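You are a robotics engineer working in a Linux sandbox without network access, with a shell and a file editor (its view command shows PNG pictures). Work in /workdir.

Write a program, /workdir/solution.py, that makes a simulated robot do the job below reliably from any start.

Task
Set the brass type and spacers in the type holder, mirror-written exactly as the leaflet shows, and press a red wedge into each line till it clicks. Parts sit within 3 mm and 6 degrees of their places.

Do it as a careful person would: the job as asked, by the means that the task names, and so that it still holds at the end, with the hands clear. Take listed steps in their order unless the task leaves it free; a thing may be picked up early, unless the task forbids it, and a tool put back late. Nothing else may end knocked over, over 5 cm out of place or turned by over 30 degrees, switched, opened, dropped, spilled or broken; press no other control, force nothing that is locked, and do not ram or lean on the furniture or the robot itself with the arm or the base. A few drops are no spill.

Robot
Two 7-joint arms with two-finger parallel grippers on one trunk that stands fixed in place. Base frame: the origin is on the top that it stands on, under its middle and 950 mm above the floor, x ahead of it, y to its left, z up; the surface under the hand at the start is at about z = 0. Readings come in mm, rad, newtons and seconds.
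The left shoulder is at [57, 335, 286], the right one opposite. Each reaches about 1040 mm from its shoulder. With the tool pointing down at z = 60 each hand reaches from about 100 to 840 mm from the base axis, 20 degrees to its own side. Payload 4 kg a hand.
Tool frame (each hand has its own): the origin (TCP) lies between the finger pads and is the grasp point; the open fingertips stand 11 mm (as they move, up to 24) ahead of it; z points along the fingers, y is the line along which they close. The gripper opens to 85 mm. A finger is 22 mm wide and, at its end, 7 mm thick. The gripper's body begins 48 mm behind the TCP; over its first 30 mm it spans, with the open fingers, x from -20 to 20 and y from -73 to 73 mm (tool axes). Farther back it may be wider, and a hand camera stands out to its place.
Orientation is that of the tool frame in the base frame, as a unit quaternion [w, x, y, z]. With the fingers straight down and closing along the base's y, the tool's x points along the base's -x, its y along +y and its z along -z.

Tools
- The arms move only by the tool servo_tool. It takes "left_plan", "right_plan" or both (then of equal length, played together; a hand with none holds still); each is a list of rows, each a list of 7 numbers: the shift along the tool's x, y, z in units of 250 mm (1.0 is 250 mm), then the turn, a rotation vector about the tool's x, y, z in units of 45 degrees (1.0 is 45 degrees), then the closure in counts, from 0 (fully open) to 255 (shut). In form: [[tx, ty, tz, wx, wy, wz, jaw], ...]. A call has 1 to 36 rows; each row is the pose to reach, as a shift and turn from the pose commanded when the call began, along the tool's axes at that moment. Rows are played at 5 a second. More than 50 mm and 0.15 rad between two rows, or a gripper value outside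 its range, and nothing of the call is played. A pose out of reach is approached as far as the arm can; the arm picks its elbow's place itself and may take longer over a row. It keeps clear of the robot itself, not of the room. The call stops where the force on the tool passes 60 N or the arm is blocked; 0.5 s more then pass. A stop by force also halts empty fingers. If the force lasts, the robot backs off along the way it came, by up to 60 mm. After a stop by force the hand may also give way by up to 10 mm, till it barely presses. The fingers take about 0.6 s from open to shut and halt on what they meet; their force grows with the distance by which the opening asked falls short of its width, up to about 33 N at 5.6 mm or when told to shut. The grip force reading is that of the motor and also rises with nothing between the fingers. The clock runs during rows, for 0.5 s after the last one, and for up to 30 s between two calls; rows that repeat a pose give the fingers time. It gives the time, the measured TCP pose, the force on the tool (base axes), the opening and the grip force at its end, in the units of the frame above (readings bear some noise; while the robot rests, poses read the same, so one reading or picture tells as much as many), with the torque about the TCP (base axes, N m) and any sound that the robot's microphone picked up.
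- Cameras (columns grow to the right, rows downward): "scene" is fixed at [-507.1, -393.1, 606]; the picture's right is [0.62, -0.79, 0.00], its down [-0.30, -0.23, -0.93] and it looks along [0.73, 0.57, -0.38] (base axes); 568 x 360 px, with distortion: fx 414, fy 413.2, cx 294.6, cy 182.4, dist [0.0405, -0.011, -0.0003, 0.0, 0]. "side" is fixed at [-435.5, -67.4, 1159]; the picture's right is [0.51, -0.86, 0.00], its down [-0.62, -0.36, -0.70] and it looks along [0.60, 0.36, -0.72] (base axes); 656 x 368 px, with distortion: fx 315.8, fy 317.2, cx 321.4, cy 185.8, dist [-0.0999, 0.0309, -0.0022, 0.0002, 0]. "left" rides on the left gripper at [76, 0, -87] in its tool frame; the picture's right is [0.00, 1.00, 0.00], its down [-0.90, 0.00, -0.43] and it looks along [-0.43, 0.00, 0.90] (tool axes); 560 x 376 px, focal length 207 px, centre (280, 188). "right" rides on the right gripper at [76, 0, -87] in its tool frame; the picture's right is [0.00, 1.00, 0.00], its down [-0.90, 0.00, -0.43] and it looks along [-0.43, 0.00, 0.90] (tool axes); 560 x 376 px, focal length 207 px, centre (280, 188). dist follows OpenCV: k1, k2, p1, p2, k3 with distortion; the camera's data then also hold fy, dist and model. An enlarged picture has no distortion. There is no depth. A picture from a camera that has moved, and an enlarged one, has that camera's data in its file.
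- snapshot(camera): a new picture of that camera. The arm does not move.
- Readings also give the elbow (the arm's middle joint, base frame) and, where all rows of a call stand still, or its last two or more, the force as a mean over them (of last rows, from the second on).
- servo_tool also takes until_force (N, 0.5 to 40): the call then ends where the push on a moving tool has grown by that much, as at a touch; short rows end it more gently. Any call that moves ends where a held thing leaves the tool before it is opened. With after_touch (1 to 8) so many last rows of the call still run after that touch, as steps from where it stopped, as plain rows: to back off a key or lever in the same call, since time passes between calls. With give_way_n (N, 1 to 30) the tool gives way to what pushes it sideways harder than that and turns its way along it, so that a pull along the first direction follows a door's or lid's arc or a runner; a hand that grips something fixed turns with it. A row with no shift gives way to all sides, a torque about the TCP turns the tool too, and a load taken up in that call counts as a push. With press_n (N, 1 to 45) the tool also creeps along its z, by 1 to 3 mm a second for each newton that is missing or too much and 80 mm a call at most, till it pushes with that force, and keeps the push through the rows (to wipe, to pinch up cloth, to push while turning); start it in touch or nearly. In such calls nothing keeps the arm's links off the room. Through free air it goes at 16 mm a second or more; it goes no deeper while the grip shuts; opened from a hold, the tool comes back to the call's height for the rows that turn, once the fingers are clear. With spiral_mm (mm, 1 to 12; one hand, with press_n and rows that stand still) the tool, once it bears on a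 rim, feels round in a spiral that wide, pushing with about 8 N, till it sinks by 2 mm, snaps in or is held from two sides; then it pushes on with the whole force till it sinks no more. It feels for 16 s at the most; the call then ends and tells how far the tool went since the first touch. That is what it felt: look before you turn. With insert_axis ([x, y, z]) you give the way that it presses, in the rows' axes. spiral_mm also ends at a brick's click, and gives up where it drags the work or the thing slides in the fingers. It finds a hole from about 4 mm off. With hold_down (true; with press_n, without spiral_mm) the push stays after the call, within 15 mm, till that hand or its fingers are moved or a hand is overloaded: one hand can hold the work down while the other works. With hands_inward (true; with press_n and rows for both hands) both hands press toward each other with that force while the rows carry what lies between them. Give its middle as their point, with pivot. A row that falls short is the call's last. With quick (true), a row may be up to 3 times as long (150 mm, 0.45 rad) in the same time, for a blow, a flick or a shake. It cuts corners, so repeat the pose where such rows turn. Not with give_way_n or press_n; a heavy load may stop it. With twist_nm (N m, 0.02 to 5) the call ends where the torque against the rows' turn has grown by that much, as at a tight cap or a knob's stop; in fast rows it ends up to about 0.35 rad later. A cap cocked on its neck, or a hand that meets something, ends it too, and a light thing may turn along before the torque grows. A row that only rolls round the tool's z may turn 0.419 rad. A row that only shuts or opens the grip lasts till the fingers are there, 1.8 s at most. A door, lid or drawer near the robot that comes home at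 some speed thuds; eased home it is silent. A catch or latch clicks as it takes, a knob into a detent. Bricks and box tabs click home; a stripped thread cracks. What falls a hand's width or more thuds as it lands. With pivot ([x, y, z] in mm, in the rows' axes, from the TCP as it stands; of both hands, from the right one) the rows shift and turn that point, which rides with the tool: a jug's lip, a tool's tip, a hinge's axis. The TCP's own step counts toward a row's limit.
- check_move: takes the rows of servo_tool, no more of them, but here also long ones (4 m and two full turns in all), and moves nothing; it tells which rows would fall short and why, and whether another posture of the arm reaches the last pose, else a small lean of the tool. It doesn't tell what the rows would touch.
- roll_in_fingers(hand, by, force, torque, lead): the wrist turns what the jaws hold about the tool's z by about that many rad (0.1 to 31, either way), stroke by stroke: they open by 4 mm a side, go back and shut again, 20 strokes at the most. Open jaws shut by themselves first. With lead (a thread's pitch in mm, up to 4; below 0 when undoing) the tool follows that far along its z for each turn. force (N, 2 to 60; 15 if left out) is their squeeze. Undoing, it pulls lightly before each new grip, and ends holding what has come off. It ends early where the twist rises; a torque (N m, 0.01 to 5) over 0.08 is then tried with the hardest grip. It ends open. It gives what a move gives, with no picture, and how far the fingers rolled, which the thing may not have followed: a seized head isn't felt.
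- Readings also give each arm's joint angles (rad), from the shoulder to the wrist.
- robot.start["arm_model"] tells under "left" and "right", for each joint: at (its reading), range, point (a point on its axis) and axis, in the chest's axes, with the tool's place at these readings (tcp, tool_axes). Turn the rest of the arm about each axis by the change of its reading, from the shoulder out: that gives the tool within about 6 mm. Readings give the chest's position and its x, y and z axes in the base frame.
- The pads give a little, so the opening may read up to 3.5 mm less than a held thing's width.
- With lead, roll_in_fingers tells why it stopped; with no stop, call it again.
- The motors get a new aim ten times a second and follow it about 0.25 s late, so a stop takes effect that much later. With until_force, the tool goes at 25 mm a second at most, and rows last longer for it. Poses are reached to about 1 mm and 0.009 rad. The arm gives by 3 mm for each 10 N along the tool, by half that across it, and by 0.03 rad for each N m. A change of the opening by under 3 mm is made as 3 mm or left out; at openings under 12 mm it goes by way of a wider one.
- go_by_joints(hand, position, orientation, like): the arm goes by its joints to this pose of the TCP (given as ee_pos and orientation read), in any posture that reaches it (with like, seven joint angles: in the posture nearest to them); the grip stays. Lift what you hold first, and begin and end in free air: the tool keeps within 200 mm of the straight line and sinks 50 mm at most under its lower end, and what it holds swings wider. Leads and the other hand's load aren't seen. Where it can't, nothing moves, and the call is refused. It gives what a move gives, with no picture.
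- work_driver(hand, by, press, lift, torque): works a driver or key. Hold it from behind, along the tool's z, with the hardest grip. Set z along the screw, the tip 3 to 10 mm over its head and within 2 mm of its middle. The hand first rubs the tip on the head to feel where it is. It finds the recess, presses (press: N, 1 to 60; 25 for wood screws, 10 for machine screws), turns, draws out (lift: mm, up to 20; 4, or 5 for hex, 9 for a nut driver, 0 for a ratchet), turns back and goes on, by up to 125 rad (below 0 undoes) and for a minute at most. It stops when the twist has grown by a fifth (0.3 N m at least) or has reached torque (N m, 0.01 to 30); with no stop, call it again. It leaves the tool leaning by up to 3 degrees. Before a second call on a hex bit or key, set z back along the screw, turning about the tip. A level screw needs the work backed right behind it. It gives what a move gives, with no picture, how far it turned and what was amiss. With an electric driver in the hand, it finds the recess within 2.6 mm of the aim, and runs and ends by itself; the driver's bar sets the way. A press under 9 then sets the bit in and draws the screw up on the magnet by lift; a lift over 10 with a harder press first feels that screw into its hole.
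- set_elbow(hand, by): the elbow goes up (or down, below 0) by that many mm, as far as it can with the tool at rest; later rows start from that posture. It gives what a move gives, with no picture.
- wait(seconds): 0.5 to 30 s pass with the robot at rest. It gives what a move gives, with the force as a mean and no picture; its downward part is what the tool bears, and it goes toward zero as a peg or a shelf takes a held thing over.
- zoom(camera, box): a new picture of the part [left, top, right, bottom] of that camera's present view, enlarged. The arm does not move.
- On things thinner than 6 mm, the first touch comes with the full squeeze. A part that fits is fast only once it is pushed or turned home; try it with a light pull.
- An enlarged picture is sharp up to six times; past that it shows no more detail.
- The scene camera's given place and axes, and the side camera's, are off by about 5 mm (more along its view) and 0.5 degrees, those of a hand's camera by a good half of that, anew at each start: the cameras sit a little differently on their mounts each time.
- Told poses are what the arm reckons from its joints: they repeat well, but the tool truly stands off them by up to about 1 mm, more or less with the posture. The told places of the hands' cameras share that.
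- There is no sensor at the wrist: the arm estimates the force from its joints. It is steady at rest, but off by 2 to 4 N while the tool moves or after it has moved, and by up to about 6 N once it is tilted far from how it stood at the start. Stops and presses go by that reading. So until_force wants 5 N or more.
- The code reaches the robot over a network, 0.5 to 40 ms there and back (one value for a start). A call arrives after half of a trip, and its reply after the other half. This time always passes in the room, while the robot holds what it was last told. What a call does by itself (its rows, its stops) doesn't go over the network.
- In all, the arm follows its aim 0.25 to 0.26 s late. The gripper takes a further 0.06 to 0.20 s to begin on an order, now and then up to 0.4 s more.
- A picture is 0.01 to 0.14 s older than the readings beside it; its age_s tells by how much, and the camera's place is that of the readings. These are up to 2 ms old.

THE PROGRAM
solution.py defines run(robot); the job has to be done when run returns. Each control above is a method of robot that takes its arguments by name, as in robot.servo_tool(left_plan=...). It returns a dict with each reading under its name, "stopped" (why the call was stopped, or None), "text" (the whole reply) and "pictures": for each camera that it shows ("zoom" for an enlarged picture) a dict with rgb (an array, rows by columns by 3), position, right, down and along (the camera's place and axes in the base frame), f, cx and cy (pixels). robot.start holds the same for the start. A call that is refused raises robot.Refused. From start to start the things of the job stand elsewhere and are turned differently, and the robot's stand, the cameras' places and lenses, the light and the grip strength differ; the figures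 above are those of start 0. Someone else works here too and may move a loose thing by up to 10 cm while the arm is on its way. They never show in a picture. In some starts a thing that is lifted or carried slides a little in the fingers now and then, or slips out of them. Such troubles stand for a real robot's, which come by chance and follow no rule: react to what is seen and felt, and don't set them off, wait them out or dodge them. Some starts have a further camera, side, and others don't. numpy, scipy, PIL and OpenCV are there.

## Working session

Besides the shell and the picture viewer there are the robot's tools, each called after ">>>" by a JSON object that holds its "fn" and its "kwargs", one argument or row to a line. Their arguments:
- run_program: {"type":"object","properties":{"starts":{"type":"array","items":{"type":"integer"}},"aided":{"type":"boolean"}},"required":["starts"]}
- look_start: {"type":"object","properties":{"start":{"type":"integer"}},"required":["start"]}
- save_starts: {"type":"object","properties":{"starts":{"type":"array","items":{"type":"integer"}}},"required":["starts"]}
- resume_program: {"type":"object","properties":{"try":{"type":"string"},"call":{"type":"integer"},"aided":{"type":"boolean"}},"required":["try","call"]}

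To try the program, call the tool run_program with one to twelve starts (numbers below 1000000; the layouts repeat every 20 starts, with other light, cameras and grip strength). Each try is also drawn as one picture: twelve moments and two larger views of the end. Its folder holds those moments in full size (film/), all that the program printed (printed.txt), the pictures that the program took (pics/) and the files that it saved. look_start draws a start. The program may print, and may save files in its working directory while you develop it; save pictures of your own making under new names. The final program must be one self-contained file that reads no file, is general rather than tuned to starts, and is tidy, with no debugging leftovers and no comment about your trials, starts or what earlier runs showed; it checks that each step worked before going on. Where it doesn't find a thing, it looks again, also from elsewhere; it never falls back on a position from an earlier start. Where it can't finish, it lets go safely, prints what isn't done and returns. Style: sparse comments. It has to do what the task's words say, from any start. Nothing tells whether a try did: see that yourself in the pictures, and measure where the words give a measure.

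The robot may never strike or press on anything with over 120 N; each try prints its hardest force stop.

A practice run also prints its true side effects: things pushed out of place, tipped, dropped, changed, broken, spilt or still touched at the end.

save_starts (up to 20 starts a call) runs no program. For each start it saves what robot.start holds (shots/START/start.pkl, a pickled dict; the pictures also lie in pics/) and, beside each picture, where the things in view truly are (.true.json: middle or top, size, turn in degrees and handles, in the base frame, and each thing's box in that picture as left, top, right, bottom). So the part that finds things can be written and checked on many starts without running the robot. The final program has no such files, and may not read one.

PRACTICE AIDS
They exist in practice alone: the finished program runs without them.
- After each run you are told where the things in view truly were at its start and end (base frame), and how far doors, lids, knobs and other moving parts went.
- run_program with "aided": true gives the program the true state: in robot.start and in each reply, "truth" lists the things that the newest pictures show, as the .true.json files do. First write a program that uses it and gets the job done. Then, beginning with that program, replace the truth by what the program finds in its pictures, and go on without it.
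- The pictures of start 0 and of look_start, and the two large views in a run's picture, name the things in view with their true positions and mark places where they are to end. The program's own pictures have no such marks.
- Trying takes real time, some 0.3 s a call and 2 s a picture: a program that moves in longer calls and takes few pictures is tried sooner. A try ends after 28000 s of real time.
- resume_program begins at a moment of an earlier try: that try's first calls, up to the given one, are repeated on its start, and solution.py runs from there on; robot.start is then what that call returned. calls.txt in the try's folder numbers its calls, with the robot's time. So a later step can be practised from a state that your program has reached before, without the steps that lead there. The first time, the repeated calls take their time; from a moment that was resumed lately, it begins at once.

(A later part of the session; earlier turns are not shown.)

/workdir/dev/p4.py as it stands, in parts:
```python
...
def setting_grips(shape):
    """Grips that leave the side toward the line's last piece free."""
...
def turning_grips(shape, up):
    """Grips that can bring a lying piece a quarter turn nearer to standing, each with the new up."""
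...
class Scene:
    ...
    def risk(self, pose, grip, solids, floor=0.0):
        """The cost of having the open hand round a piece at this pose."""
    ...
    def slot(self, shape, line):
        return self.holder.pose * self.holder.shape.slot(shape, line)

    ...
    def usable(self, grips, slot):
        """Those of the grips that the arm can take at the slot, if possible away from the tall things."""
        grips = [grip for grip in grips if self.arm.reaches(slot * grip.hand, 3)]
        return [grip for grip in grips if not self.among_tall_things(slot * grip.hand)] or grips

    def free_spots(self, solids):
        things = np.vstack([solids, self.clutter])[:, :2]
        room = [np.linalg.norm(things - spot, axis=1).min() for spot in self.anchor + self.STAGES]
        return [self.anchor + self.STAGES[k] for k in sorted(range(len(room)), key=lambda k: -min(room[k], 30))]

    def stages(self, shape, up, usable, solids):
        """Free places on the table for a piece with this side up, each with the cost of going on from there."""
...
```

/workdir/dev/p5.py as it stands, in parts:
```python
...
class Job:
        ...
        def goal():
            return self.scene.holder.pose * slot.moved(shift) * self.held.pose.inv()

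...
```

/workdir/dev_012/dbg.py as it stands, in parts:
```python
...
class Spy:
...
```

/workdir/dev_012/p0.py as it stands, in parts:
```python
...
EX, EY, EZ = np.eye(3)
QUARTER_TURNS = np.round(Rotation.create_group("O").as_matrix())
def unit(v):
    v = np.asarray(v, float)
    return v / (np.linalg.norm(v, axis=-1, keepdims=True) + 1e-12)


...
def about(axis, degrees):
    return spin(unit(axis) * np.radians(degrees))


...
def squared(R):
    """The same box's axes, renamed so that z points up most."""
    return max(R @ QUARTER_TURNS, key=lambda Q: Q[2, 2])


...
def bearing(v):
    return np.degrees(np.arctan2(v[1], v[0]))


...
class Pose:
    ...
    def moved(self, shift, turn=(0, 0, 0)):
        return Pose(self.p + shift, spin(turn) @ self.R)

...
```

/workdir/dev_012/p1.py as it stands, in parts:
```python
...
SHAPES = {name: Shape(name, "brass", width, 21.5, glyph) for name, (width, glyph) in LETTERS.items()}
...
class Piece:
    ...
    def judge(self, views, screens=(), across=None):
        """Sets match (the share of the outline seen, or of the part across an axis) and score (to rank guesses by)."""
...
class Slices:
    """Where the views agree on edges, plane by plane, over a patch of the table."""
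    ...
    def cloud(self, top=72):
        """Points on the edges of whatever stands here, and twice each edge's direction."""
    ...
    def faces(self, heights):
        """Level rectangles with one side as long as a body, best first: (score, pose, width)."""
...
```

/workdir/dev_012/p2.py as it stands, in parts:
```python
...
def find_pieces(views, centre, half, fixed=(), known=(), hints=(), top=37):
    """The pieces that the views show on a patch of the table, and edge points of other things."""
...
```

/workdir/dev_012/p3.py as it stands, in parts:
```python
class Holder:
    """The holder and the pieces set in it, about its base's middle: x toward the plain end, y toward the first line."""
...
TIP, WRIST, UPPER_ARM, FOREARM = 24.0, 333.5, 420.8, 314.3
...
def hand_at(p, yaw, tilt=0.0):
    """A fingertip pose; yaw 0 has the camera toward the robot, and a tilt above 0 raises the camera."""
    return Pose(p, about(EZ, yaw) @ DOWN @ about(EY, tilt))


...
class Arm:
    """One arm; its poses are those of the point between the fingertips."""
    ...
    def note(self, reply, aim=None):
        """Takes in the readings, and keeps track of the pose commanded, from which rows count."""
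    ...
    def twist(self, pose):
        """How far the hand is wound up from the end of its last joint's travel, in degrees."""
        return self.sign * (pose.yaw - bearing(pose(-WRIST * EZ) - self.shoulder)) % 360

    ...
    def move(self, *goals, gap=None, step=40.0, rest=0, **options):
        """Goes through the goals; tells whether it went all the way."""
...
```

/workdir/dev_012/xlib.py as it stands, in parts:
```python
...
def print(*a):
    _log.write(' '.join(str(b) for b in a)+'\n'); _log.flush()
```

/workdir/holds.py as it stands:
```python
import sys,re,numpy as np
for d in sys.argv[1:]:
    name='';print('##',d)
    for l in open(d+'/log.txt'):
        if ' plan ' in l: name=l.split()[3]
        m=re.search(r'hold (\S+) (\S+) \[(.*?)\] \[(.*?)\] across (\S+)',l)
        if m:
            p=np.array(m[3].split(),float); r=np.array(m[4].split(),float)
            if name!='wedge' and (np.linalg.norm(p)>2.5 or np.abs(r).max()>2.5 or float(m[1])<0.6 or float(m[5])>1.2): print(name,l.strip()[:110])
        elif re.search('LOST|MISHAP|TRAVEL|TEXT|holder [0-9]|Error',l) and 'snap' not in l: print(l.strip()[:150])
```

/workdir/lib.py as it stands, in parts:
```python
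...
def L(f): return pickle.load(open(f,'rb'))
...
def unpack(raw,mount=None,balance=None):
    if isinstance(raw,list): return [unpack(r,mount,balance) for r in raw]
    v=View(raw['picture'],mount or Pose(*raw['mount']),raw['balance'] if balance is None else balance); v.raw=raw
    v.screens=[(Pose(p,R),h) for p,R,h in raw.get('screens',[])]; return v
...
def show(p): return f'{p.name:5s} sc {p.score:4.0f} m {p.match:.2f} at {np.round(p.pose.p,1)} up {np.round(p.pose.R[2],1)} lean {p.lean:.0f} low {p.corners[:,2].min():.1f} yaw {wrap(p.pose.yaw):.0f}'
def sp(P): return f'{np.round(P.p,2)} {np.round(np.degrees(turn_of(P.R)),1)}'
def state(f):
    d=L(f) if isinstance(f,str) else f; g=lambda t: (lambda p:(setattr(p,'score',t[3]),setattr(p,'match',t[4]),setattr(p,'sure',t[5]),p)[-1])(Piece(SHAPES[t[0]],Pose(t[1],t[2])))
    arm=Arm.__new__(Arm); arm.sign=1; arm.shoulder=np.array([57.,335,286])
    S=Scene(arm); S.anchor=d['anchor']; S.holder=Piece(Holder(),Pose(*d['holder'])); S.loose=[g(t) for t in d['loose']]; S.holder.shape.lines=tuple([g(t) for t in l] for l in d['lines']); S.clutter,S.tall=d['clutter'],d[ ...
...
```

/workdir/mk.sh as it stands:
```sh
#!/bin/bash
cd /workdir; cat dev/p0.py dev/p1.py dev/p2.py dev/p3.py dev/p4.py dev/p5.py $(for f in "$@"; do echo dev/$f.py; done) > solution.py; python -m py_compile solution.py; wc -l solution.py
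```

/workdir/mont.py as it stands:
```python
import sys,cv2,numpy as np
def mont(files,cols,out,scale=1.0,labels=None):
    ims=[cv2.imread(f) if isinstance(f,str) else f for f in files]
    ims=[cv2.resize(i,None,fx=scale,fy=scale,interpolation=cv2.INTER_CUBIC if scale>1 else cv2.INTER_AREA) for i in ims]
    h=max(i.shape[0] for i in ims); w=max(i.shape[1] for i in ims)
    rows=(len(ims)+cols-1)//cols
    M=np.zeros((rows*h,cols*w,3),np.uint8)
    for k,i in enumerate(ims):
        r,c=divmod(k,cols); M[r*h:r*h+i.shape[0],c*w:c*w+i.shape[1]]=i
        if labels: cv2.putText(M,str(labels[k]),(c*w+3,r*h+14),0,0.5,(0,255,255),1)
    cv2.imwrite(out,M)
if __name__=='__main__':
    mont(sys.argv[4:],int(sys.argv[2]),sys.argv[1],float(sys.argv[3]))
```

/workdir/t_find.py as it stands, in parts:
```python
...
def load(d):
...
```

```bash
cd /workdir && python holds.py runs/014_start{46,48,49,51,52,53,54,55,56} | grep -E "##|LOST|MISHAP|TRAVEL|Error" | cut -c1-90; cat runs/014_start49/log.txt | awk '/===== 2/{f=1} f' | grep -v -E "channel|still|=====" | cut -c1-150 | head -70
```

```text
## runs/014_start46
[143 1237] LOST I 0.00 [385.31  32.3   68.3 ]
[144 1239] MISHAP File "solution.py", line 1203, in go
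[226 1633] LOST M 0.00 [ 395.84 -112.76   52.  ]
[227 1635] MISHAP File "solution.py", line 1203, in go
[413 2571] LOST O 0.00 [348.7  -32.06  47.5 ]
[414 2575] MISHAP File "solution.py", line 1203, in go
## runs/014_start48
## runs/014_start49
[430 2702] TRAVEL failed 0 None 44.30 [  -4.7    78.72  -78.9    79.18 -106.   -117.4   17
[435 2720] TRAVEL failed 1 None 169.18 [   1.09   62.28  -74.08   77.01 -122.9  -117.8   1
[440 2740] TRAVEL failed 2 None 186.67 [   2.18   59.82  -72.82   76.6  -125.08 -117.8   1
[440 2740] MISHAP File "solution.py", line 1235, in travel
[442 2753] TRAVEL failed 0 None 198.04 [   1.49   59.82  -72.82   77.18 -125.02 -117.51  1
[447 2771] TRAVEL failed 1 None 213.11 [   2.12   57.7   -72.31   77.12 -126.62 -117.51  1
[452 2788] TRAVEL failed 2 None 228.43 [   2.98   55.69  -71.28   76.32 -128.57 -117.69  1
[452 2788] MISHAP File "solution.py", line 1235, in travel
[454 2796] TRAVEL failed 0 None 226.11 [   2.52   55.52  -71.28   77.01 -128.29 -117.4   1
[459 2813] TRAVEL failed 1 None 240.10 [   3.38   53.8   -70.42   76.32 -130.   -117.51  1
[464 2827] TRAVEL failed 2 None 253.88 [   4.18   51.91  -69.67   75.97 -131.38 -117.4   1
[464 2827] MISHAP File "solution.py", line 1235, in travel
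[466 2833] TRAVEL failed 0 None 251.30 [   3.72   52.02  -69.67   76.09 -131.49 -117.28  1
[471 2845] TRAVEL failed 1 None 264.52 [   4.18   50.71  -70.07   75.92 -132.18 -117.8   1
[476 2859] TRAVEL failed 2 None 271.89 [   5.21   49.39  -68.58   75.52 -133.21 -117.63  1
[476 2859] MISHAP File "solution.py", line 1235, in travel
[478 2867] TRAVEL failed 0 None 270.01 [   4.58   49.27  -68.81   75.92 -133.1  -117.4   1
[483 2880] TRAVEL failed 1 None 276.81 [   4.98   48.87  -68.81   75.29 -133.79 -117.97  1
[488 2894] TRAVEL failed 2 None 288.86 [   6.19   47.21  -67.49   74.71 -135.1  -117.8   1
[488 2894] MISHAP File "solution.py", line 1235, in travel
[490 2900] TRAVEL failed 0 None 286.18 [   5.67   47.21  -67.49   75.11 -134.87 -117.63  1
[495 2916] TRAVEL failed 1 None 293.37 [   5.79   46.41  -67.72   74.89 -135.28 -117.69  1
[500 2930] TRAVEL failed 2 None 300.03 [   6.19   45.21  -66.69   74.6  -136.42 -117.28  1
[500 2930] MISHAP File "solution.py", line 1235, in travel
[502 2935] TRAVEL failed 0 None 298.40 [   5.9    45.21  -66.81   74.83 -136.31 -117.23  1
[507 2948] TRAVEL failed 1 None 305.98 [   6.7    44.69  -66.81   74.31 -136.48 -117.8   1
[512 2962] TRAVEL failed 2 None 311.02 [   6.7    44.29  -66.92   73.8  -136.99 -117.97  1
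[512 2962] MISHAP File "solution.py", line 1235, in travel
[514 2969] TRAVEL failed 0 None 308.54 [   6.3    44.29  -66.98   74.08 -136.88 -117.8   1
[519 2984] TRAVEL failed 1 None 318.98 [   7.62   42.8   -65.37   73.63 -138.03 -117.51  1
[524 2999] TRAVEL failed 2 None 324.24 [   7.68   42.23  -65.49   73.4  -138.31 -117.63  1
[524 2999] MISHAP File "solution.py", line 1235, in travel
[526 3005] TRAVEL failed 0 None 321.42 [   7.22   42.23  -65.49   73.68 -138.03 -117.4   1
[531 3019] TRAVEL failed 1 None 326.79 [   7.79   42.11  -65.49   72.99 -138.31 -117.91  1
[536 3032] TRAVEL failed 2 None 331.91 [   8.71   41.08  -64.     72.48 -139.11 -117.63  1
[536 3032] MISHAP File "solution.py", line 1235, in travel
[538 3037] TRAVEL failed 0 None 328.98 [   8.02   41.02  -64.11   72.99 -139.   -117.28  1
[543 3052] TRAVEL failed 1 None 334.64 [   8.42   40.79  -64.23   72.31 -139.4  -117.63  1
[548 3067] TRAVEL failed 2 None 342.20 [   9.63   39.88  -63.08   71.62 -139.97 -117.51  1
[548 3067] MISHAP File "solution.py", line 1235, in travel
[550 3074] TRAVEL failed 0 None 339.94 [   9.     39.82  -63.31   72.02 -139.92 -117.28  1
[555 3088] TRAVEL failed 1 None 346.51 [   9.91   39.59  -63.2    71.28 -139.92 -117.69  1
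[560 3101] TRAVEL failed 2 None 350.86 [  10.71   39.02  -61.99   70.82 -140.49 -117.4   1
[560 3101] MISHAP File "solution.py", line 1235, in travel
[561 3105] TRAVEL failed 0 None 347.50 [  10.03   38.9   -62.11   71.28 -140.32 -117.11  1
[565 3113] TRAVEL failed 1 None 352.47 [  10.89   39.02  -61.99   70.3  -140.32 -117.69  1
[569 3124] TRAVEL failed 2 None 358.01 [  12.2    38.27  -60.28   69.5  -141.   -117.4   1
[569 3124] MISHAP File "solution.py", line 1235, in travel
[570 3127] TRAVEL failed 0 None 355.25 [  11.52   38.1   -60.39   70.07 -140.78 -117.    1
[574 3135] TRAVEL failed 1 None 359.67 [  12.09   38.1   -60.28   69.1  -141.   -117.28  1
[578 3144] TRAVEL failed 2 None 362.74 [  13.12   38.62  -60.1    68.01 -140.78 -117.8   1
[578 3144] MISHAP File "solution.py", line 1235, in travel
[579 3147] TRAVEL failed 0 None 359.74 [  12.61   38.62  -60.22   68.41 -140.72 -117.51  1
[583 3161] TRAVEL failed 1 None 361.79 [  13.12   38.67  -60.1    68.12 -140.78 -117.69  1
[587 3172] TRAVEL failed 2 None 364.91 [  12.89   38.1   -60.28   68.3  -140.72 -117.51  1
## runs/014_start51
## runs/014_start52
## runs/014_start53
## runs/014_start54
## runs/014_start55
[125 1217] LOST N 11.60 [399.    -3.07  47.3 ]
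[126 1218] MISHAP File "solution.py", line 1203, in go
[220 1563] LOST O 0.00 [391.8   37.03  67.8 ]
[221 1565] MISHAP File "solution.py", line 1203, in go
[420 2680] LOST O 11.60 [399.23 -82.19  47.5 ]
[421 2682] MISHAP File "solution.py", line 1203, in go
[524 3292] LOST 2 0.00 [452.33  92.94  68.21]
[525 3294] MISHAP File "solution.py", line 1203, in go
[646 3795] MISHAP File "solution.py", line 1552, in line_up
## runs/014_start56
[414 2402] MISHAP File "solution.py", line 1456, in pick
[396 2433]   first 2 sc 58 m 0.63 at [252.6  48.5  10.7] up [-0. -1.  0.] lean 1 low 0.0 yaw 134
[398 2469]   examined 2 sc 69 m 0.64 at [252.6  48.5  10.9] up [0. 1. 0.] lean 1 low 0.1 yaw -49 True
[398 2469]   examined A sc 17 m 0.41 at [211.2  31.3  10. ] up [-1.   0.  -0.1] lean 4 low 0.3 yaw 90 False
[398 2470] plan 2 62.14 ('[0.   4.   0.25] [ 69.3  69.3 -69.3]', 135, 22.0) [489.  309.   10.5] [ 89.4 -11.8 -11.8]
[401 2490] hover 2 sc 55 m 0.76 at [252.4  48.2  10.9] up [0. 1. 0.] lean 1 low 0.1 yaw -49 shift [-0.18 -0.3  -0.  ] -0.09
[404 2501] closed 13.20 13.00 0.40 [ 0.41 -0.17  0.27] [-0.4  0.1  2.4]
[407 2533] hold 0.57 0.57 [ 0.09 -1.8   1.86] [ 2.7 -0.   0. ] across 0.60 gap 13.20
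[409 2544] put [ 0.46 -0.71  1.25] [-1.7 -0.8  4.3]
[420 2588]   first 2 sc 75 m 0.60 at [489.6 308.6  10.1] up [0. 1. 0.] lean 2 low -0.8 yaw -10
[422 2610]   examined 2 sc 88 m 0.64 at [489.7 308.9  10.3] up [0. 1. 0.] lean 1 low -0.4 yaw 3 True
[422 2621] plan 2 55.26 ('[ 0.    7.43 -0.32] [104.1 104.1 -37.9]', 95, 22.0) [489.   264.    10.75] [  -0.   -0. -165.]
[425 2662] hover 2 sc 56 m 0.65 at [490.3 307.6  10.3] up [0. 1. 0.] lean 1 low -0.4 yaw 2 shift [ 0.59 -1.23  0.  ] -0.44
[428 2676] closed 13.20 13.00 0.40 [ 0.18 -0.02  0.17] [-2.   0.3  4.7]
[430 2702] TEXT ['left hand out of reach, approached as far as the arm can: row 25 (row 25: joint 6, 7 at its end (1 is at the shoulder); short by 4.0
[430 2702] TRAVEL failed 0 None 44.30 [  -4.7    78.72  -78.9    79.18 -106.   -117.4   175.38]
[431 2705] TEXT ['left hand out of reach, approached as far as the arm can: row 1 (row 1: joint 6, 7 at its end (1 is at the shoulder); short by 10.0 
[432 2712] TEXT ['left hand out of reach, approached as far as the arm can: row 5 (row 5: joint 6, 7 at its end (1 is at the shoulder); short by 12.0 
[435 2720] TEXT ['left hand out of reach, approached as far as the arm can: row 1 (row 1: joint 6, 7 at its end (1 is at the shoulder); short by 11.0 
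[435 2720] TRAVEL failed 1 None 169.18 [   1.09   62.28  -74.08   77.01 -122.9  -117.8   175.1 ]
[437 2728] TEXT ['left hand out of reach, approached as far as the arm can: row 1 (row 1: joint 6, 7 at its end (1 is at the shoulder); short by 11.0 
[440 2740] TEXT ['left hand out of reach, approached as far as the arm can: row 1 (row 1: joint 6, 7 at its end (1 is at the shoulder); short by 20.0 
[440 2740] TRAVEL failed 2 None 186.67 [   2.18   59.82  -72.82   76.6  -125.08 -117.8   175.21]
[440 2740] MISHAP File "solution.py", line 1235, in travel
[442 2753] TEXT ['left hand out of reach, approached as far as the arm can: row 1 (row 1: joint 6, 7 at its end (1 is at the shoulder); short by 16.0 
[442 2753] TRAVEL failed 0 None 198.04 [   1.49   59.82  -72.82   77.18 -125.02 -117.51  175.38]
[444 2760] TEXT ['left hand out of reach, approached as far as the arm can: row 1 (row 1: joint 6, 7 at its end (1 is at the shoulder); short by 12.0 
[447 2771] TEXT ['left hand out of reach, approached as far as the arm can: row 1 (row 1: joint 6, 7 at its end (1 is at the shoulder); short by 16.0 
[447 2771] TRAVEL failed 1 None 213.11 [   2.12   57.7   -72.31   77.12 -126.62 -117.51  175.33]
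[449 2778] TEXT ['left hand out of reach, approached as far as the arm can: row 1 (row 1: joint 6, 7 at its end (1 is at the shoulder); short by 13.0 
[452 2788] TEXT ['left hand out of reach, approached as far as the arm can: row 1 (row 1: joint 6, 7 at its end (1 is at the shoulder); short by 20.0 
[452 2788] TRAVEL failed 2 None 228.43 [   2.98   55.69  -71.28   76.32 -128.57 -117.69  175.5 ]
[452 2788] MISHAP File "solution.py", line 1235, in travel
[454 2796] TEXT ['left hand out of reach, approached as far as the arm can: row 1 (row 1: joint 6, 7 at its end (1 is at the shoulder); short by 19.0 
[454 2796] TRAVEL failed 0 None 226.11 [   2.52   55.52  -71.28   77.01 -128.29 -117.4   175.38]
[456 2803] TEXT ['left hand out of reach, approached as far as the arm can: row 1 (row 1: joint 6, 7 at its end (1 is at the shoulder); short by 12.0 
[459 2813] TEXT ['left hand out of reach, approached as far as the arm can: row 1 (row 1: joint 6, 7 at its end (1 is at the shoulder); short by 17.0 
[459 2813] TRAVEL failed 1 None 240.10 [   3.38   53.8   -70.42   76.32 -130.   -117.51  175.61]
[461 2819] TEXT ['left hand out of reach, approached as far as the arm can: row 1 (row 1: joint 6, 7 at its end (1 is at the shoulder); short by 13.0 
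[464 2827] TEXT ['left hand out of reach, approached as far as the arm can: row 1 (row 1: joint 6, 7 at its end (1 is at the shoulder); short by 21.0 
[464 2827] TRAVEL failed 2 None 253.88 [   4.18   51.91  -69.67   75.97 -131.38 -117.4   175.5 ]
[464 2827] MISHAP File "solution.py", line 1235, in travel
[466 2833] TEXT ['left hand out of reach, approached as far as the arm can: row 1 (row 1: joint 6, 7 at its end (1 is at the shoulder); short by 17.0 
[466 2833] TRAVEL failed 0 None 251.30 [   3.72   52.02  -69.67   76.09 -131.49 -117.28  175.5 ]
[468 2837] TEXT ['left hand out of reach, approached as far as the arm can: row 1 (row 1: joint 6, 7 at its end (1 is at the shoulder); short by 12.0 
[471 2845] TEXT ['left hand out of reach, approached as far as the arm can: row 1 (row 1: joint 6, 7 at its end (1 is at the shoulder); short by 17.0 
[471 2845] TRAVEL failed 1 None 264.52 [   4.18   50.71  -70.07   75.92 -132.18 -117.8   174.92]
[473 2851] TEXT ['left hand out of reach, approached as far as the arm can: row 1 (row 1: joint 6, 7 at its end (1 is at the shoulder); short by 18.0 
[476 2859] TEXT ['left hand out of reach, approached as far as the arm can: row 1 (row 1: joint 6, 7 at its end (1 is at the shoulder); short by 22.0 
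[476 2859] TRAVEL failed 2 None 271.89 [   5.21   49.39  -68.58   75.52 -133.21 -117.63  175.21]
[476 2859] MISHAP File "solution.py", line 1235, in travel
[478 2867] TEXT ['left hand out of reach, approached as far as the arm can: row 1 (row 1: joint 6, 7 at its end (1 is at the shoulder); short by 18.0 
[478 2867] TRAVEL failed 0 None 270.01 [   4.58   49.27  -68.81   75.92 -133.1  -117.4   175.5 ]
[480 2872] TEXT ['left hand out of reach, approached as far as the arm can: row 1 (row 1: joint 6, 7 at its end (1 is at the shoulder); short by 18.0 
[483 2880] TEXT ['left hand out of reach, approached as far as the arm can: row 1 (row 1: joint 6, 7 at its end (1 is at the shoulder); short by 17.0 
[483 2880] TRAVEL failed 1 None 276.81 [   4.98   48.87  -68.81   75.29 -133.79 -117.97  174.98]
[485 2886] TEXT ['left hand out of reach, approached as far as the arm can: row 1 (row 1: joint 6, 7 at its end (1 is at the shoulder); short by 12.0 
[488 2894] TEXT ['left hand out of reach, approached as far as the arm can: row 1 (row 1: joint 6, 7 at its end (1 is at the shoulder); short by 22.0 
[488 2894] TRAVEL failed 2 None 288.86 [   6.19   47.21  -67.49   74.71 -135.1  -117.8   175.33]
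[488 2894] MISHAP File "solution.py", line 1235, in travel
[490 2900] TEXT ['left hand out of reach, approached as far as the arm can: row 1 (row 1: joint 6, 7 at its end (1 is at the shoulder); short by 19.0 
[490 2900] TRAVEL failed 0 None 286.18 [   5.67   47.21  -67.49   75.11 -134.87 -117.63  175.61]
[492 2908] TEXT ['left hand out of reach, approached as far as the arm can: row 1 (row 1: joint 6, 7 at its end (1 is at the shoulder); short by 21.0 
[495 2916] TEXT ['left hand out of reach, approached as far as the arm can: row 1 (row 1: joint 6, 7 at its end (1 is at the shoulder); short by 17.0 
[495 2916] TRAVEL failed 1 None 293.37 [   5.79   46.41  -67.72   74.89 -135.28 -117.69  174.92]
[497 2922] TEXT ['left hand out of reach, approached as far as the arm can: row 1 (row 1: joint 6, 7 at its end (1 is at the shoulder); short by 18.0 
[500 2930] TEXT ['left hand out of reach, approached as far as the arm can: row 1 (row 1: joint 6, 7 at its end (1 is at the shoulder); short by 22.0 
[500 2930] TRAVEL failed 2 None 300.03 [   6.19   45.21  -66.69   74.6  -136.42 -117.28  175.5 ]
[500 2930] MISHAP File "solution.py", line 1235, in travel
[502 2935] TEXT ['left hand out of reach, approached as far as the arm can: row 1 (row 1: joint 6, 7 at its end (1 is at the shoulder); short by 21.0 
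[502 2935] TRAVEL failed 0 None 298.40 [   5.9    45.21  -66.81   74.83 -136.31 -117.23  175.73]
```

```bash
cd /workdir && awk '$1>=404 && $1<=440' runs/014_start49/moves.txt | python -c "
import sys,re,numpy as np
for l in sys.stdin:
    m=re.match(r'(\d+) (\S+) (\d+) t (\S+) p (\[.*?\]) F (\[.*?\]) w (\S+) j (\[.*?\]) el (\[.*?\]) (.*)',l)
    print(m[1],m[2][:6],m[3],np.round(eval(m[5])).astype(int),np.round(np.degrees(eval(m[8]))).astype(int),np.round(eval(m[9])).astype(int),m[10][60:130])
"; sed -n '431,435p' runs/014_start49/calls.txt | cut -c1-200; python - <<'E'
import pickle,numpy as np
s=pickle.load(open('/workdir/shots/0/start.pkl','rb'))
print([np.round(np.degrees(j['range'])).tolist() for j in s['arm_model']['left']['joints']] if 'joints' in s['arm_model']['left'] else s['arm_model']['left'])
E
```

```text
404 servo_ 1 [253  49  39] [ 66  33  16 127 -25  23 -61] [158 123 639] 
405 servo_ 1 [253  49  60] [ 68  30  19 126 -23  27 -63] [143 137 651] 
406 servo_ 23 [489 308  52] [ 23  40  30 110 -31  39 -48] [311 229 608] 
408 servo_ 1 [490 311  45] [ 20  41  28 109 -33  40 -46] [322 243 604] 
409 servo_ 4 [490 310  39] [ 19  41  28 109 -33  39 -45] [325 244 601] 
410 servo_ 1 [490 310  38] [ 19  41  28 109 -33  39 -45] [326 244 600] 
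411 servo_ 2 [490 310  68] [ 21  38  30 108 -31  43 -47] [306 243 616] 
412 servo_ 2 [490 310 129] [ 25  32  35 105 -26  52 -52] [268 241 641] 
413 servo_ 24 [491 314 129] [ -3  29  -8 104   5  47  83] [264 348 654] 
415 servo_ 3 [504 314 129] [ -3  31  -8 102   5  48  83] [273 348 649] 
417 servo_ 5 [387 314 129] [ -5  19  -9 123   5  39  82] [194 347 685] 
419 servo_ 3 [375 314 129] [ -5  17 -10 125   5  38  82] [185 346 687] 
421 servo_ 8 [468 228 114] [  5  30 -13 107  10  44  82] [271 318 650] 
423 servo_ 23 [479 287 107] [  36   39   -1  118 -117  -53   29] [277 180 614] 
424 servo_ 7 [485 292  59] [  36   51    0  106 -125  -60   25] [327 141 551] 
426 servo_ 1 [486 290  49] [  36   52    1  106 -125  -59   24] [331 137 543] 
427 servo_ 1 [485 291  33] [  37   54    1  106 -124  -58   22] [337 130 531] 
428 servo_ 1 [486 291  34] [  37   54    1  106 -124  -58   22] [337 130 532] 
429 servo_ 2 [486 291  59] [  36   51    0  107 -125  -60   24] [327 142 551] 
430 servo_ 30 [495 246  84] [  -5   79  -79   79 -106 -117  175] [469 374 375] row 25 (row 25: joint 6, 7 at its end (1 is at the shoulder); short by
431 servo_ 4 [494 245  96] [  -5   77  -79   79 -107 -118  175] [467 374 383] row 1 (row 1: joint 6, 7 at its end (1 is at the shoulder); short by 1
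432 servo_ 12 [460 202 190] [   1   63  -74   77 -122 -118  175] [433 331 481] row 5 (row 5: joint 6, 7 at its end (1 is at the shoulder); short by 1
434 set_el 0 [460 202 190] [   1   63  -74   77 -122 -118  175] [433 331 481] row 1']
435 servo_ 19 [458 202 199] [   1   62  -74   77 -123 -118  175] [430 333 487] row 1 (row 1: joint 6, 7 at its end (1 is at the shoulder); short by 1
436 servo_ 1 [458 203 199] [   1   62  -74   77 -123 -118  175] [430 333 487] 
437 servo_ 7 [454 197 210] [   2   60  -73   77 -125 -117  175] [422 326 500] row 1 (row 1: joint 6, 7 at its end (1 is at the shoulder); short by 1
439 set_el 0 [454 197 210] [   2   60  -73   77 -125 -117  175] [422 326 500] row 1']
440 servo_ 24 [452 196 214] [   2   60  -73   77 -125 -118  175] [421 326 503] row 1 (row 1: joint 6, 7 at its end (1 is at the shoulder); short by 2
431 798.7 s servo_tool
432 800.4 s servo_tool
433 801.5 s set_elbow
434 802.5 s servo_tool
435 803.4 s servo_tool
{'at': [-0.49166, 0.60127, -1.01456, 1.41529, 0.50754, 1.40202, 2.61904], 'range': [[-3.05433, 3.05433], [-2.19911, 2.19911], [-3.05433, 3.05433], [0.03491, 2.53073], [-3.05433, 3.05433], [-2.04204, 2.04204], [-3.05433, 3.05433]], 'point': [[60.0, 330.0, -128.3], [57.5, 334.7, 0.0], [159.4, 396.6, 173.5], [261.9, 447.7, 350.0], [437.3, 339.4, 318.2], [527.5, 286.8, 300.5], [527.4, 286.4, 133.0]], 'axis': [[0.0, 0.0, -1.0], [-0.4722, 0.8815, 0.0], [0.4987, 0.2671, 0.8246], [0.368, 0.7961, -0.4805], [0.8525, -0.4951, -0.1675], [0.502, 0.8649, -0.0015], [-0.0002, -0.0016, -1.0]], 'slides': [False, False, False, False, False, False, False], 'tcp': [527.4, 286.2, -9.0], 'tool_axes': [[-1.0, 0.0034, 0.0002], [0.0034, 1.0, -0.0016], [-0.0002, -0.0016, -1.0]]}
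```

```bash
cd /workdir && cat > t17.py <<'E'
from lib import *
import resource,tracemalloc
rss=lambda: resource.getrusage(resource.RUSAGE_SELF).ru_maxrss/1024
print('start',rss())
N=L('runs/014_start42/survey0064.pkl'); V=unpack(N['views']); print('views',rss(),len(V))
tiles=N['tiles']; half=np.array([112,90]); centre,reach=(tiles.max(0)+tiles.min(0))/2,np.ptp(tiles,axis=0)/2+half
t=time.time(); S=Slices(V,centre,reach); print('slices',rss(),time.time()-t)
F=S.faces(np.arange(7.5,37,1.5)); print('faces',rss(),time.time()-t,len(F))
P,W=S.cloud(); print('cloud',rss(),time.time()-t,len(P))
H=Piece(Holder(),Pose(*N['holder']))
found,_=find_pieces(V,centre,reach,[H]); print('all',rss(),time.time()-t,len(found))
E
python t17.py; grep -v -E "channel|still|=====|found|hover" runs/014_start54/log.txt | awk '{n=substr($1,2)+0} n>=500' | cut -c1-140 | head -50
```

```text
start 90.859375
views 202.94921875 20
slices 455.4140625 10.518518686294556
faces 455.4140625 22.297592163085938 248
cloud 455.4140625 26.63339900970459 37597
all 682.203125 86.19746518135071 22
[501 2972] hold 0.87 0.87 [ 0.47 -0.   -0.45] [0.  1.5 0. ] across 0.63 gap 20.80
[503 2979] put [ 0.48 -0.13  0.3 ] [ 0.2 -0.9  0.8]
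[514 3016]   examined wedge sc 83 m 0.80 at [425.  259.3   6.8] up [ 1. -0. -0.] lean 0 low 0.2 yaw 75 True
[514 3016] plan wedge 63.59 ('[-1.95  0.    0.35] [ 127.3    0.  -127.3]', 179, 30.0) [425.   259.     6.45] [ 58.1 -75.7  58.1]
[519 3045] closed 20.80 21.00 0.00 [-0.4  -0.26 -0.2 ] [ 0.6 -1.5 -1.7]
[522 3056] hold 0.84 0.84 [-0.22 -0.   -0.06] [-0. -1.  0.] across 0.17 gap 20.80
[524 3063] put [0.06 0.34 0.39] [-0.6 -1.3  1.6]
[536 3120]   examined wedge sc 70 m 0.72 at [424.6 259.5   6.6] up [-1.  0. -0.] lean 0 low 0.1 yaw -105 True
[536 3121] plan wedge 63.59 ('[1.95 0.   0.35] [ 0. 90.  0.]', 179, 30.0) [425.   259.     6.45] [ 80.2  61.5 -80.2]
[541 3168] closed 20.80 21.00 0.00 [-0.31  0.01  0.06] [-0.9 -1.2 -1.9]
[544 3178] hold 0.85 0.85 [0.02 0.   0.43] [-0.   1.6 -0. ] across 0.34 gap 20.80
[546 3184] put [0.26 0.46 0.25] [-0.2 -1.9 -1.2]
[557 3229]   examined wedge sc 70 m 0.72 at [424.7 260.    6.4] up [-1. -0. -0.] lean 0 low -0.2 yaw -105 True
[557 3229] plan wedge 63.59 ('[1.95 0.   0.35] [ 0. 90.  0.]', 179, 30.0) [425.   259.     6.45] [ 80.2  61.5 -80.2]
[562 3265] closed 20.80 21.00 0.00 [ 0.17  0.31 -0.07] [ 0.2 -1.9 -1.3]
[565 3276] hold 0.85 0.85 [-0.18  0.    0.25] [-0.   1.3 -0. ] across 0.31 gap 20.80
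[567 3284] put [ 0.54 -0.32  0.11] [-0.8 -1.8  1.7]
[578 3322]   examined wedge sc 77 m 0.77 at [425.  259.5   6.8] up [-1.  0. -0.] lean 0 low 0.2 yaw -105 True
[578 3323] plan wedge 63.59 ('[1.95 0.   0.35] [ 0. 90.  0.]', 179, 30.0) [425.   259.     6.45] [ 80.2  61.5 -80.2]
[583 3346] closed 20.80 21.00 0.00 [-0.06  0.08 -0.  ] [ 0.6 -0.5 -1.2]
[586 3356] hold 0.83 0.83 [0.3  0.   0.28] [-0.   0.9 -0. ] across 0.05 gap 20.80
[588 3363] put [ 0.19 -0.42  0.53] [ 0.7 -1.2  1.8]
[599 3405]   examined wedge sc 71 m 0.72 at [424.7 258.8   6.7] up [ 1. -0. -0.] lean 0 low 0.1 yaw 75 True
[599 3405] plan wedge 63.59 ('[-1.95  0.    0.35] [ 127.3    0.  -127.3]', 179, 30.0) [425.   259.     6.45] [ 58.1 -75.7  58.1]
[604 3439] closed 20.80 21.00 0.00 [-0.55  0.12  0.31] [-0.1 -0.7 -0.9]
[607 3449] hold 0.83 0.83 [-0.25  0.    0.39] [-0.  -1.2  0. ] across 0.17 gap 20.80
[609 3455] put [-0.15 -0.21  0.7 ] [-0.2 -1.   2.3]
[620 3492]   examined wedge sc 73 m 0.74 at [424.4 259.    6.8] up [ 1. -0. -0.] lean 0 low 0.3 yaw 75 True
[620 3493] plan wedge 63.59 ('[-1.95  0.    0.35] [ 127.3    0.  -127.3]', 179, 30.0) [425.   259.     6.45] [ 58.1 -75.7  58.1]
[625 3517] closed 20.80 21.00 0.00 [-0.44  0.16 -0.07] [-0.1 -0.7 -1.6]
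[628 3528] hold 0.85 0.85 [-0.25 -0.    0.48] [ 0. -1. -0.] across 0.25 gap 20.80
[630 3536] put [ 0.25 -0.1   0.57] [-0.1 -0.7  1.3]
[641 3576]   examined wedge sc 74 m 0.75 at [424.7 259.4   6.7] up [ 1.  0. -0.] lean 0 low 0.1 yaw 75 True
[641 3577] plan wedge 63.59 ('[-1.95  0.    0.35] [ 127.3    0.  -127.3]', 179, 30.0) [425.   259.     6.45] [ 58.1 -75.7  58.1]
[646 3607] closed 20.80 21.00 0.00 [ 0.26 -0.17  0.41] [-0.2 -0.6 -0.1]
[649 3617] hold 0.86 0.86 [-0.25 -0.    0.08] [-0.  -1.3  0. ] across 0.08 gap 20.80
[651 3623] put [ 0.55 -0.17  0.77] [-0.6 -1.5  0.3]
[662 3666]   examined wedge sc 75 m 0.76 at [425.  259.3   6.6] up [ 1. -0. -0.] lean 0 low 0.1 yaw 75 True
[662 3667] plan wedge 63.59 ('[-1.95  0.    0.35] [ 127.3    0.  -127.3]', 179, 30.0) [425.   259.     6.45] [ 58.1 -75.7  58.1]
[667 3701] closed 20.80 21.00 0.00 [-0.65  0.38  0.14] [-0.5 -1.1 -1.4]
[670 3711] hold 0.84 0.84 [-0.3   0.01  0.07] [ 0. -1. -0.] across 0.12 gap 20.80
[672 3719] put [ 0.39 -0.24  0.46] [-0.9 -1.2  1.5]
[683 3758]   examined wedge sc 75 m 0.75 at [425.  259.4   6.4] up [ 1. -0. -0.] lean 0 low -0.1 yaw 75 True
[683 3759] plan wedge 63.59 ('[-1.95  0.    0.35] [ 127.3    0.  -127.3]', 179, 30.0) [425.   259.     6.45] [ 58.1 -75.7  58.1]
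[688 3784] closed 20.80 21.00 0.00 [-0.35  0.02 -0.07] [-0.5 -1.5 -0.8]
[691 3793] hold 0.85 0.85 [0.11 0.   0.01] [-0.  -1.1  0. ] across 0.07 gap 20.80
[693 3799] put [ 0.25  0.39 -0.04] [ 1.  -0.9 -0.6]
```

```bash
cd /workdir && cat > flips.py <<'E'
import sys,re,glob,numpy as np
for d in sys.argv[1:]:
    rows=[]
    for l in open(d+'/moves.txt'):
        m=re.match(r'(\d+) (\S+) (\d+) t (\S+) p (\[.*?\]) F (\[.*?\]) w (\S+) j (\[.*?\]) el (\[.*?\]) (.*)',l)
        rows.append([int(m[1]),*eval(m[5]),*np.degrees(eval(m[8])),*eval(m[9]),m[2]=='go_by_joints'])
    R=np.array(rows); fl=(R[:,9]<0)|(np.abs(R[:,8])>100); st=np.flatnonzero(fl[1:]&~fl[:-1])+1; k=R[:,13].argmin()
    print(d[5:],'flips',[(int(R[i,0]),int(R[i,8]),int(R[i,9]),int((~fl[i:]).argmax())) for i in st],'joints moves',int(R[:,14].sum()),'low elbow',R[k,[0,11,12,13]].astype(int),'max j7',int(np.abs(R[:,10]).max()),'max j6',int(R[:,9].max()))
E
python flips.py runs/013* runs/014_start{46,48,49,51,52,53,54,55,56}
cat > t18.py <<'E'
from lib import *
d='runs/014_start54'; N=L(d+'/near0557.pkl'); S=state(N['state'])
S.loose=[p for p in S.loose if np.linalg.norm(p.pose.p[:2]-[424.7,260])>10]
V=unpack(N['views'])
w=max((Piece(SHAPES['wedge'],Pose([424.7,260,6.4],about(EZ,-105)@Q)).judge(V) for Q in QUARTER_TURNS if Q[2]@[-1,0,0]>0.9),key=lambda g:g.score); print(show(w)); S.loose.append(w)
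print([show(p) for p in S.loose], S.anchor)
solids=S.solids(w); usable=S.usable(setting_grips(w.shape),S.slot(w.shape,1)); print(S.free_spots(solids)[:3])
st=S.stages(w.shape,EZ,usable,solids); print(len(st),[(round(c,1),p.p[:2].tolist(),round(p.yaw)) for c,p in st][:30])
out=[]
for twin in w.shape.twins:
    pose=w.pose*Pose(R=twin); up=pose.R.T@squared(pose.R)[:,2]
    for g,nu in turning_grips(w.shape,up):
        r=S.risk(pose,g,solids,0)
        if r<np.inf:
            o=min(((c+S.risk(goal,g,solids),c,round(goal.yaw)) for c,goal in st),default=(np.inf,)); out.append((25+g.cost+r+o[0],g.cost,r,o,sp(g.hand)))
for o in sorted(out,key=lambda o:o[0])[:4]: print(o)
E
python t18.py
```

```text
013_start40 flips [(171, 140, -57, 3)] joints moves 1 low elbow [166  67 -89 245] max j7 152 max j6 93
013_start41 flips [(209, 149, -44, 4), (419, -106, 19, 2), (496, 150, -44, 4)] joints moves 2 low elbow [204 128 -85 307] max j7 155 max j6 86
013_start43 flips [(235, 161, -46, 4), (405, 163, -45, 4), (560, 162, -45, 4), (620, 163, -45, 13), (701, 155, -47, 4)] joints moves 5 low elbow [555 182 -72 276] max j7 152 max j6 89
013_start45 flips [] joints moves 0 low elbow [123 202 -65 301] max j7 149 max j6 88
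013_start47 flips [] joints moves 0 low elbow [405 188 -68 333] max j7 151 max j6 88
013_start50 flips [] joints moves 0 low elbow [487 185 -71 312] max j7 146 max j6 93
014_start46 flips [(179, 166, -41, 4), (310, 133, -56, 7), (543, 166, -41, 4)] joints moves 3 low elbow [305 139 -82 265] max j7 152 max j6 90
014_start48 flips [] joints moves 0 low elbow [109  54 -91 277] max j7 148 max j6 91
014_start49 flips [(177, 165, -46, 4), (423, -116, -52, 0)] joints moves 1 low elbow [430 468 374 375] max j7 175 max j6 101
014_start51 flips [(200, -118, 20, 5)] joints moves 0 low elbow [209 175 -57 404] max j7 151 max j6 87
014_start52 flips [] joints moves 0 low elbow [494 186 -68 333] max j7 152 max j6 89
014_start53 flips [(489, 149, -46, 4)] joints moves 1 low elbow [272 137 -82 314] max j7 155 max j6 89
014_start54 flips [(372, 100, 33, 4)] joints moves 0 low elbow [165 298 108 552] max j7 146 max j6 92
014_start55 flips [(588, -42, -1, 3)] joints moves 0 low elbow [386 181 -70 322] max j7 152 max j6 93
014_start56 flips [] joints moves 0 low elbow [399 221 -48 378] max j7 147 max j6 94
wedge sc   70 m 0.71 at [424.7 260.    6.4] up [-1.  0.  0.] lean 0 low -0.0 yaw -105
['L     sc  142 m 0.66 at [398.3 -76.7  20.1] up [-0.  0.  1.] lean 1 low 9.3 yaw -88', 'E     sc  140 m 0.69 at [396.3   3.3  20.3] up [-0.  0.  1.] lean 0 low 9.5 yaw -89', '2     sc   17 m 0.43 at [161.  -18.9   8. ] up [-1.  -0.  -0.1] lean 5 low 0.5 yaw 90', 'wedge sc   70 m 0.71 at [424.7 260.    6.4] up [-1.  0.  0.] lean 0 low -0.0 yaw -105'] [300. 244.]
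[array([425., 259.]), array([425., 214.]), array([425., 299.])]
0 []
(np.float64(inf), np.float64(9.848769986479088), np.float64(2.0500000000000007), (inf,), '[-1.86  0.    1.64] [159.7   0.   83.1]')
(np.float64(inf), np.float64(13.848769986479088), np.float64(2.0500000000000007), (inf,), '[-1.86  0.    1.64] [159.7   0.   83.1]')
(np.float64(inf), np.float64(13.253283407444094), np.float64(0.0), (inf,), '[-4.36  0.    1.64] [159.7   0.   83.1]')
(np.float64(inf), np.float64(17.253283407444094), np.float64(0.0), (inf,), '[-4.36  0.    1.64] [159.7   0.   83.1]')
```

```bash
cd /workdir && cat > dev/e7.py <<'E'

def run(robot):
    r = Spy(robot); arm = Arm(r, 'left'); arm.jaw = 255
    print('joints', arm.joints, arm.pose.p, arm.gap)
    def go(goal, like):
        tcp = goal * Pose(-TIP * EZ); x, y, z, w = Rotation.from_matrix(tcp.R).as_quat().tolist()
        try:
            rep = r.go_by_joints(hand='left', position=tcp.p.tolist(), orientation=[w, x, y, z], **({'like': np.radians(like).tolist()} if like is not None else {}))
            arm.note(rep); print('ok', arm.joints, arm.pose.p, arm.gap, rep['clock']); return True
        except r.Refused as e: print('refused', e)
    goal = hand_at([405, 146, 330], 90)
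    like = [-bearing(goal.p - arm.shoulder), 10, 0, 95, 0, 75, 180 - arm.twist(goal)]
    if not go(goal, like):
        for dz in (100,):
            g = arm.pose.moved(dz * EZ)
            go(g, None) 
        go(goal, like) or go(goal, None)
        go(goal, like)
E
./mk.sh dbg e7
```

```text
1765 solution.py
```

>>> {"fn": "resume_program", "kwargs": {
  "try": "014_start49",
  "call": 432
}}

```text
start 49: the program ran to its end; ended at 800 s after 6 calls; force stops 0; side effects: bt two1 is still touched; picture: runs/015_start49/film.png
truly, at the start (base frame, mm): type holder middle [365.0, 296.0, 13.0], turned -86.0 degrees; brass letter u middle [306.0, -65.0, 21.0], turned -50.0 degrees; brass letter r middle [359.0, -17.0, 21.0], turned 95.0 degrees; brass letter b middle [446.0, 95.0, 21.0], turned -90.0 degrees; brass letter a middle [446.0, 135.0, 21.0], turned -90.0 degrees; brass letter n middle [377.0, 184.0, 8.0], turned -5.0 degrees; brass letter i middle [362.0, -53.0, 21.0], turned 103.0 degrees; brass letter s middle [352.0, 135.0, 21.0], turned -90.0 degrees; brass letter m middle [445.0, -65.0, 21.0], turned -90.0 degrees; brass letter o middle [399.0, 55.0, 21.0], turned -90.0 degrees; wide spacer middle [422.0, 171.0, 10.0], turned 177.0 degrees; brass letter t middle [352.0, 95.0, 21.0], turned -90.0 degrees; brass letter o middle [399.0, 15.0, 21.0], turned -90.0 degrees; brass letter m middle [461.0, 171.0, 12.0], turned -113.0 degrees; brass letter o middle [400.0, -65.0, 21.0], turned -19.0 degrees; thin spacer middle [312.0, -16.0, 19.0], turned -127.0 degrees
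truly, at the end (base frame, mm): type holder middle [365.0, 296.0, 13.0], turned -86.0 degrees; brass letter u middle [393.0, 225.0, 28.0], turned -86.0 degrees; brass letter r middle [393.0, 242.0, 28.0], turned -86.0 degrees; brass letter b middle [392.0, 259.0, 28.0], turned -86.0 degrees; brass letter a middle [391.0, 277.0, 28.0], turned -86.0 degrees; brass letter n middle [389.0, 293.0, 28.0], turned 94.0 degrees; brass letter i middle [388.0, 305.0, 28.0], turned 94.0 degrees; brass letter s middle [388.0, 317.0, 28.0], turned -86.0 degrees; brass letter m middle [386.0, 335.0, 28.0], turned -86.0 degrees; brass letter o middle [340.0, 303.0, 28.0], turned -86.0 degrees; wide spacer middle [422.0, 171.0, 10.0], turned 177.0 degrees; brass letter t middle [344.0, 248.0, 28.0], turned -86.0 degrees; brass letter o middle [343.0, 265.0, 28.0], turned -86.0 degrees; brass letter m middle [342.0, 284.0, 28.0], turned -86.0 degrees; brass letter o middle [385.0, 354.0, 28.0], turned -86.0 degrees; thin spacer middle [340.0, 316.0, 26.0], turned -86.0 degrees
joints [   1.38   63.2   -73.63   77.18 -122.21 -117.51  175.21] [454.81 215.47 170.67] 13.2
refused it found no way there; nothing moved
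refused it found no way there; nothing moved
refused it found no way there; nothing moved
refused it found no way there; nothing moved
refused it found no way there; nothing moved
```

```bash
cd /workdir && python - <<'E'
s=open('dev/e7.py').read()
i=s.index("    if not go(goal, like):")
s=s[:i]+'''    wrist = arm.pose(-WRIST * EZ); fore = unit(wrist - arm.elbow); z = arm.pose.R[:, 2]
    turn = arm.pose.R.T @ (np.radians(12) * unit(np.cross(z, fore))) - np.sign(arm.joints[6]) * np.radians(15) * EZ
    rows = [[0, 0, 0, *map(float, k * turn / (np.pi / 4)), 255] for k in (1 / 3, 2 / 3, 1, 1)]
    arm.note(r.servo_tool(left_plan=rows)); print('eased', arm.joints, arm.pose.p)
    if not go(goal, like):
        arm.move(arm.pose.moved(130 * EZ)); print('raised', arm.joints, arm.pose.p)
        if not go(goal, like):
            arm.move(hand_at(arm.pose.p, arm.pose.yaw)); print('upright', arm.joints, arm.pose.p)
            go(goal, like)
'''
open('dev/e7.py','w').write(s)
E
./mk.sh dbg e7
```

```text
1768 solution.py
```

>>> {"fn": "resume_program", "kwargs": {
  "try": "014_start49",
  "call": 432
}}

```text
start 49: the program ran to its end; ended at 805 s after 7 calls; force stops 0; side effects: bt two1 is still touched; picture: runs/016_start49/film.png
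truly, at the start (base frame, mm): type holder middle [365.0, 296.0, 13.0], turned -86.0 degrees; brass letter u middle [306.0, -65.0, 21.0], turned -50.0 degrees; brass letter r middle [359.0, -17.0, 21.0], turned 95.0 degrees; brass letter b middle [446.0, 95.0, 21.0], turned -90.0 degrees; brass letter a middle [446.0, 135.0, 21.0], turned -90.0 degrees; brass letter n middle [377.0, 184.0, 8.0], turned -5.0 degrees; brass letter i middle [362.0, -53.0, 21.0], turned 103.0 degrees; brass letter s middle [352.0, 135.0, 21.0], turned -90.0 degrees; brass letter m middle [445.0, -65.0, 21.0], turned -90.0 degrees; brass letter o middle [399.0, 55.0, 21.0], turned -90.0 degrees; wide spacer middle [422.0, 171.0, 10.0], turned 177.0 degrees; brass letter t middle [352.0, 95.0, 21.0], turned -90.0 degrees; brass letter o middle [399.0, 15.0, 21.0], turned -90.0 degrees; brass letter m middle [461.0, 171.0, 12.0], turned -113.0 degrees; brass letter o middle [400.0, -65.0, 21.0], turned -19.0 degrees; thin spacer middle [312.0, -16.0, 19.0], turned -127.0 degrees
truly, at the end (base frame, mm): type holder middle [365.0, 296.0, 13.0], turned -86.0 degrees; brass letter u middle [393.0, 225.0, 28.0], turned -86.0 degrees; brass letter r middle [393.0, 242.0, 28.0], turned -86.0 degrees; brass letter b middle [392.0, 259.0, 28.0], turned -86.0 degrees; brass letter a middle [391.0, 277.0, 28.0], turned -86.0 degrees; brass letter n middle [389.0, 293.0, 28.0], turned 94.0 degrees; brass letter i middle [388.0, 305.0, 28.0], turned 94.0 degrees; brass letter s middle [388.0, 317.0, 28.0], turned -86.0 degrees; brass letter m middle [386.0, 335.0, 28.0], turned -86.0 degrees; brass letter o middle [340.0, 303.0, 28.0], turned -86.0 degrees; wide spacer middle [422.0, 171.0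, 10.0], turned 177.0 degrees; brass letter t middle [344.0, 248.0, 28.0], turned -86.0 degrees; brass letter o middle [343.0, 265.0, 28.0], turned -86.0 degrees; brass letter m middle [342.0, 284.0, 28.0], turned -86.0 degrees; brass letter o middle [385.0, 354.0, 28.0], turned -86.0 degrees; thin spacer middle [340.0, 316.0, 26.0], turned -86.0 degrees
joints [   1.38   63.2   -73.63   77.18 -122.21 -117.51  175.21] [454.81 215.47 170.67] 13.2
eased [  -6.82   57.98  -77.01   85.08 -124.22 -105.48  160.89] [456.88 210.82 168.45]
refused it found no way there; nothing moved
raised [  -4.58   46.98  -77.01   70.7  -130.98 -117.63  171.49] [456.65 211.24 298.95]
refused it found no way there; nothing moved
upright [ -29.68   44.12  -94.42   85.2  -135.62  -96.49  174.29] [456.44 211.29 299.3 ]
refused it found no way there; nothing moved
```

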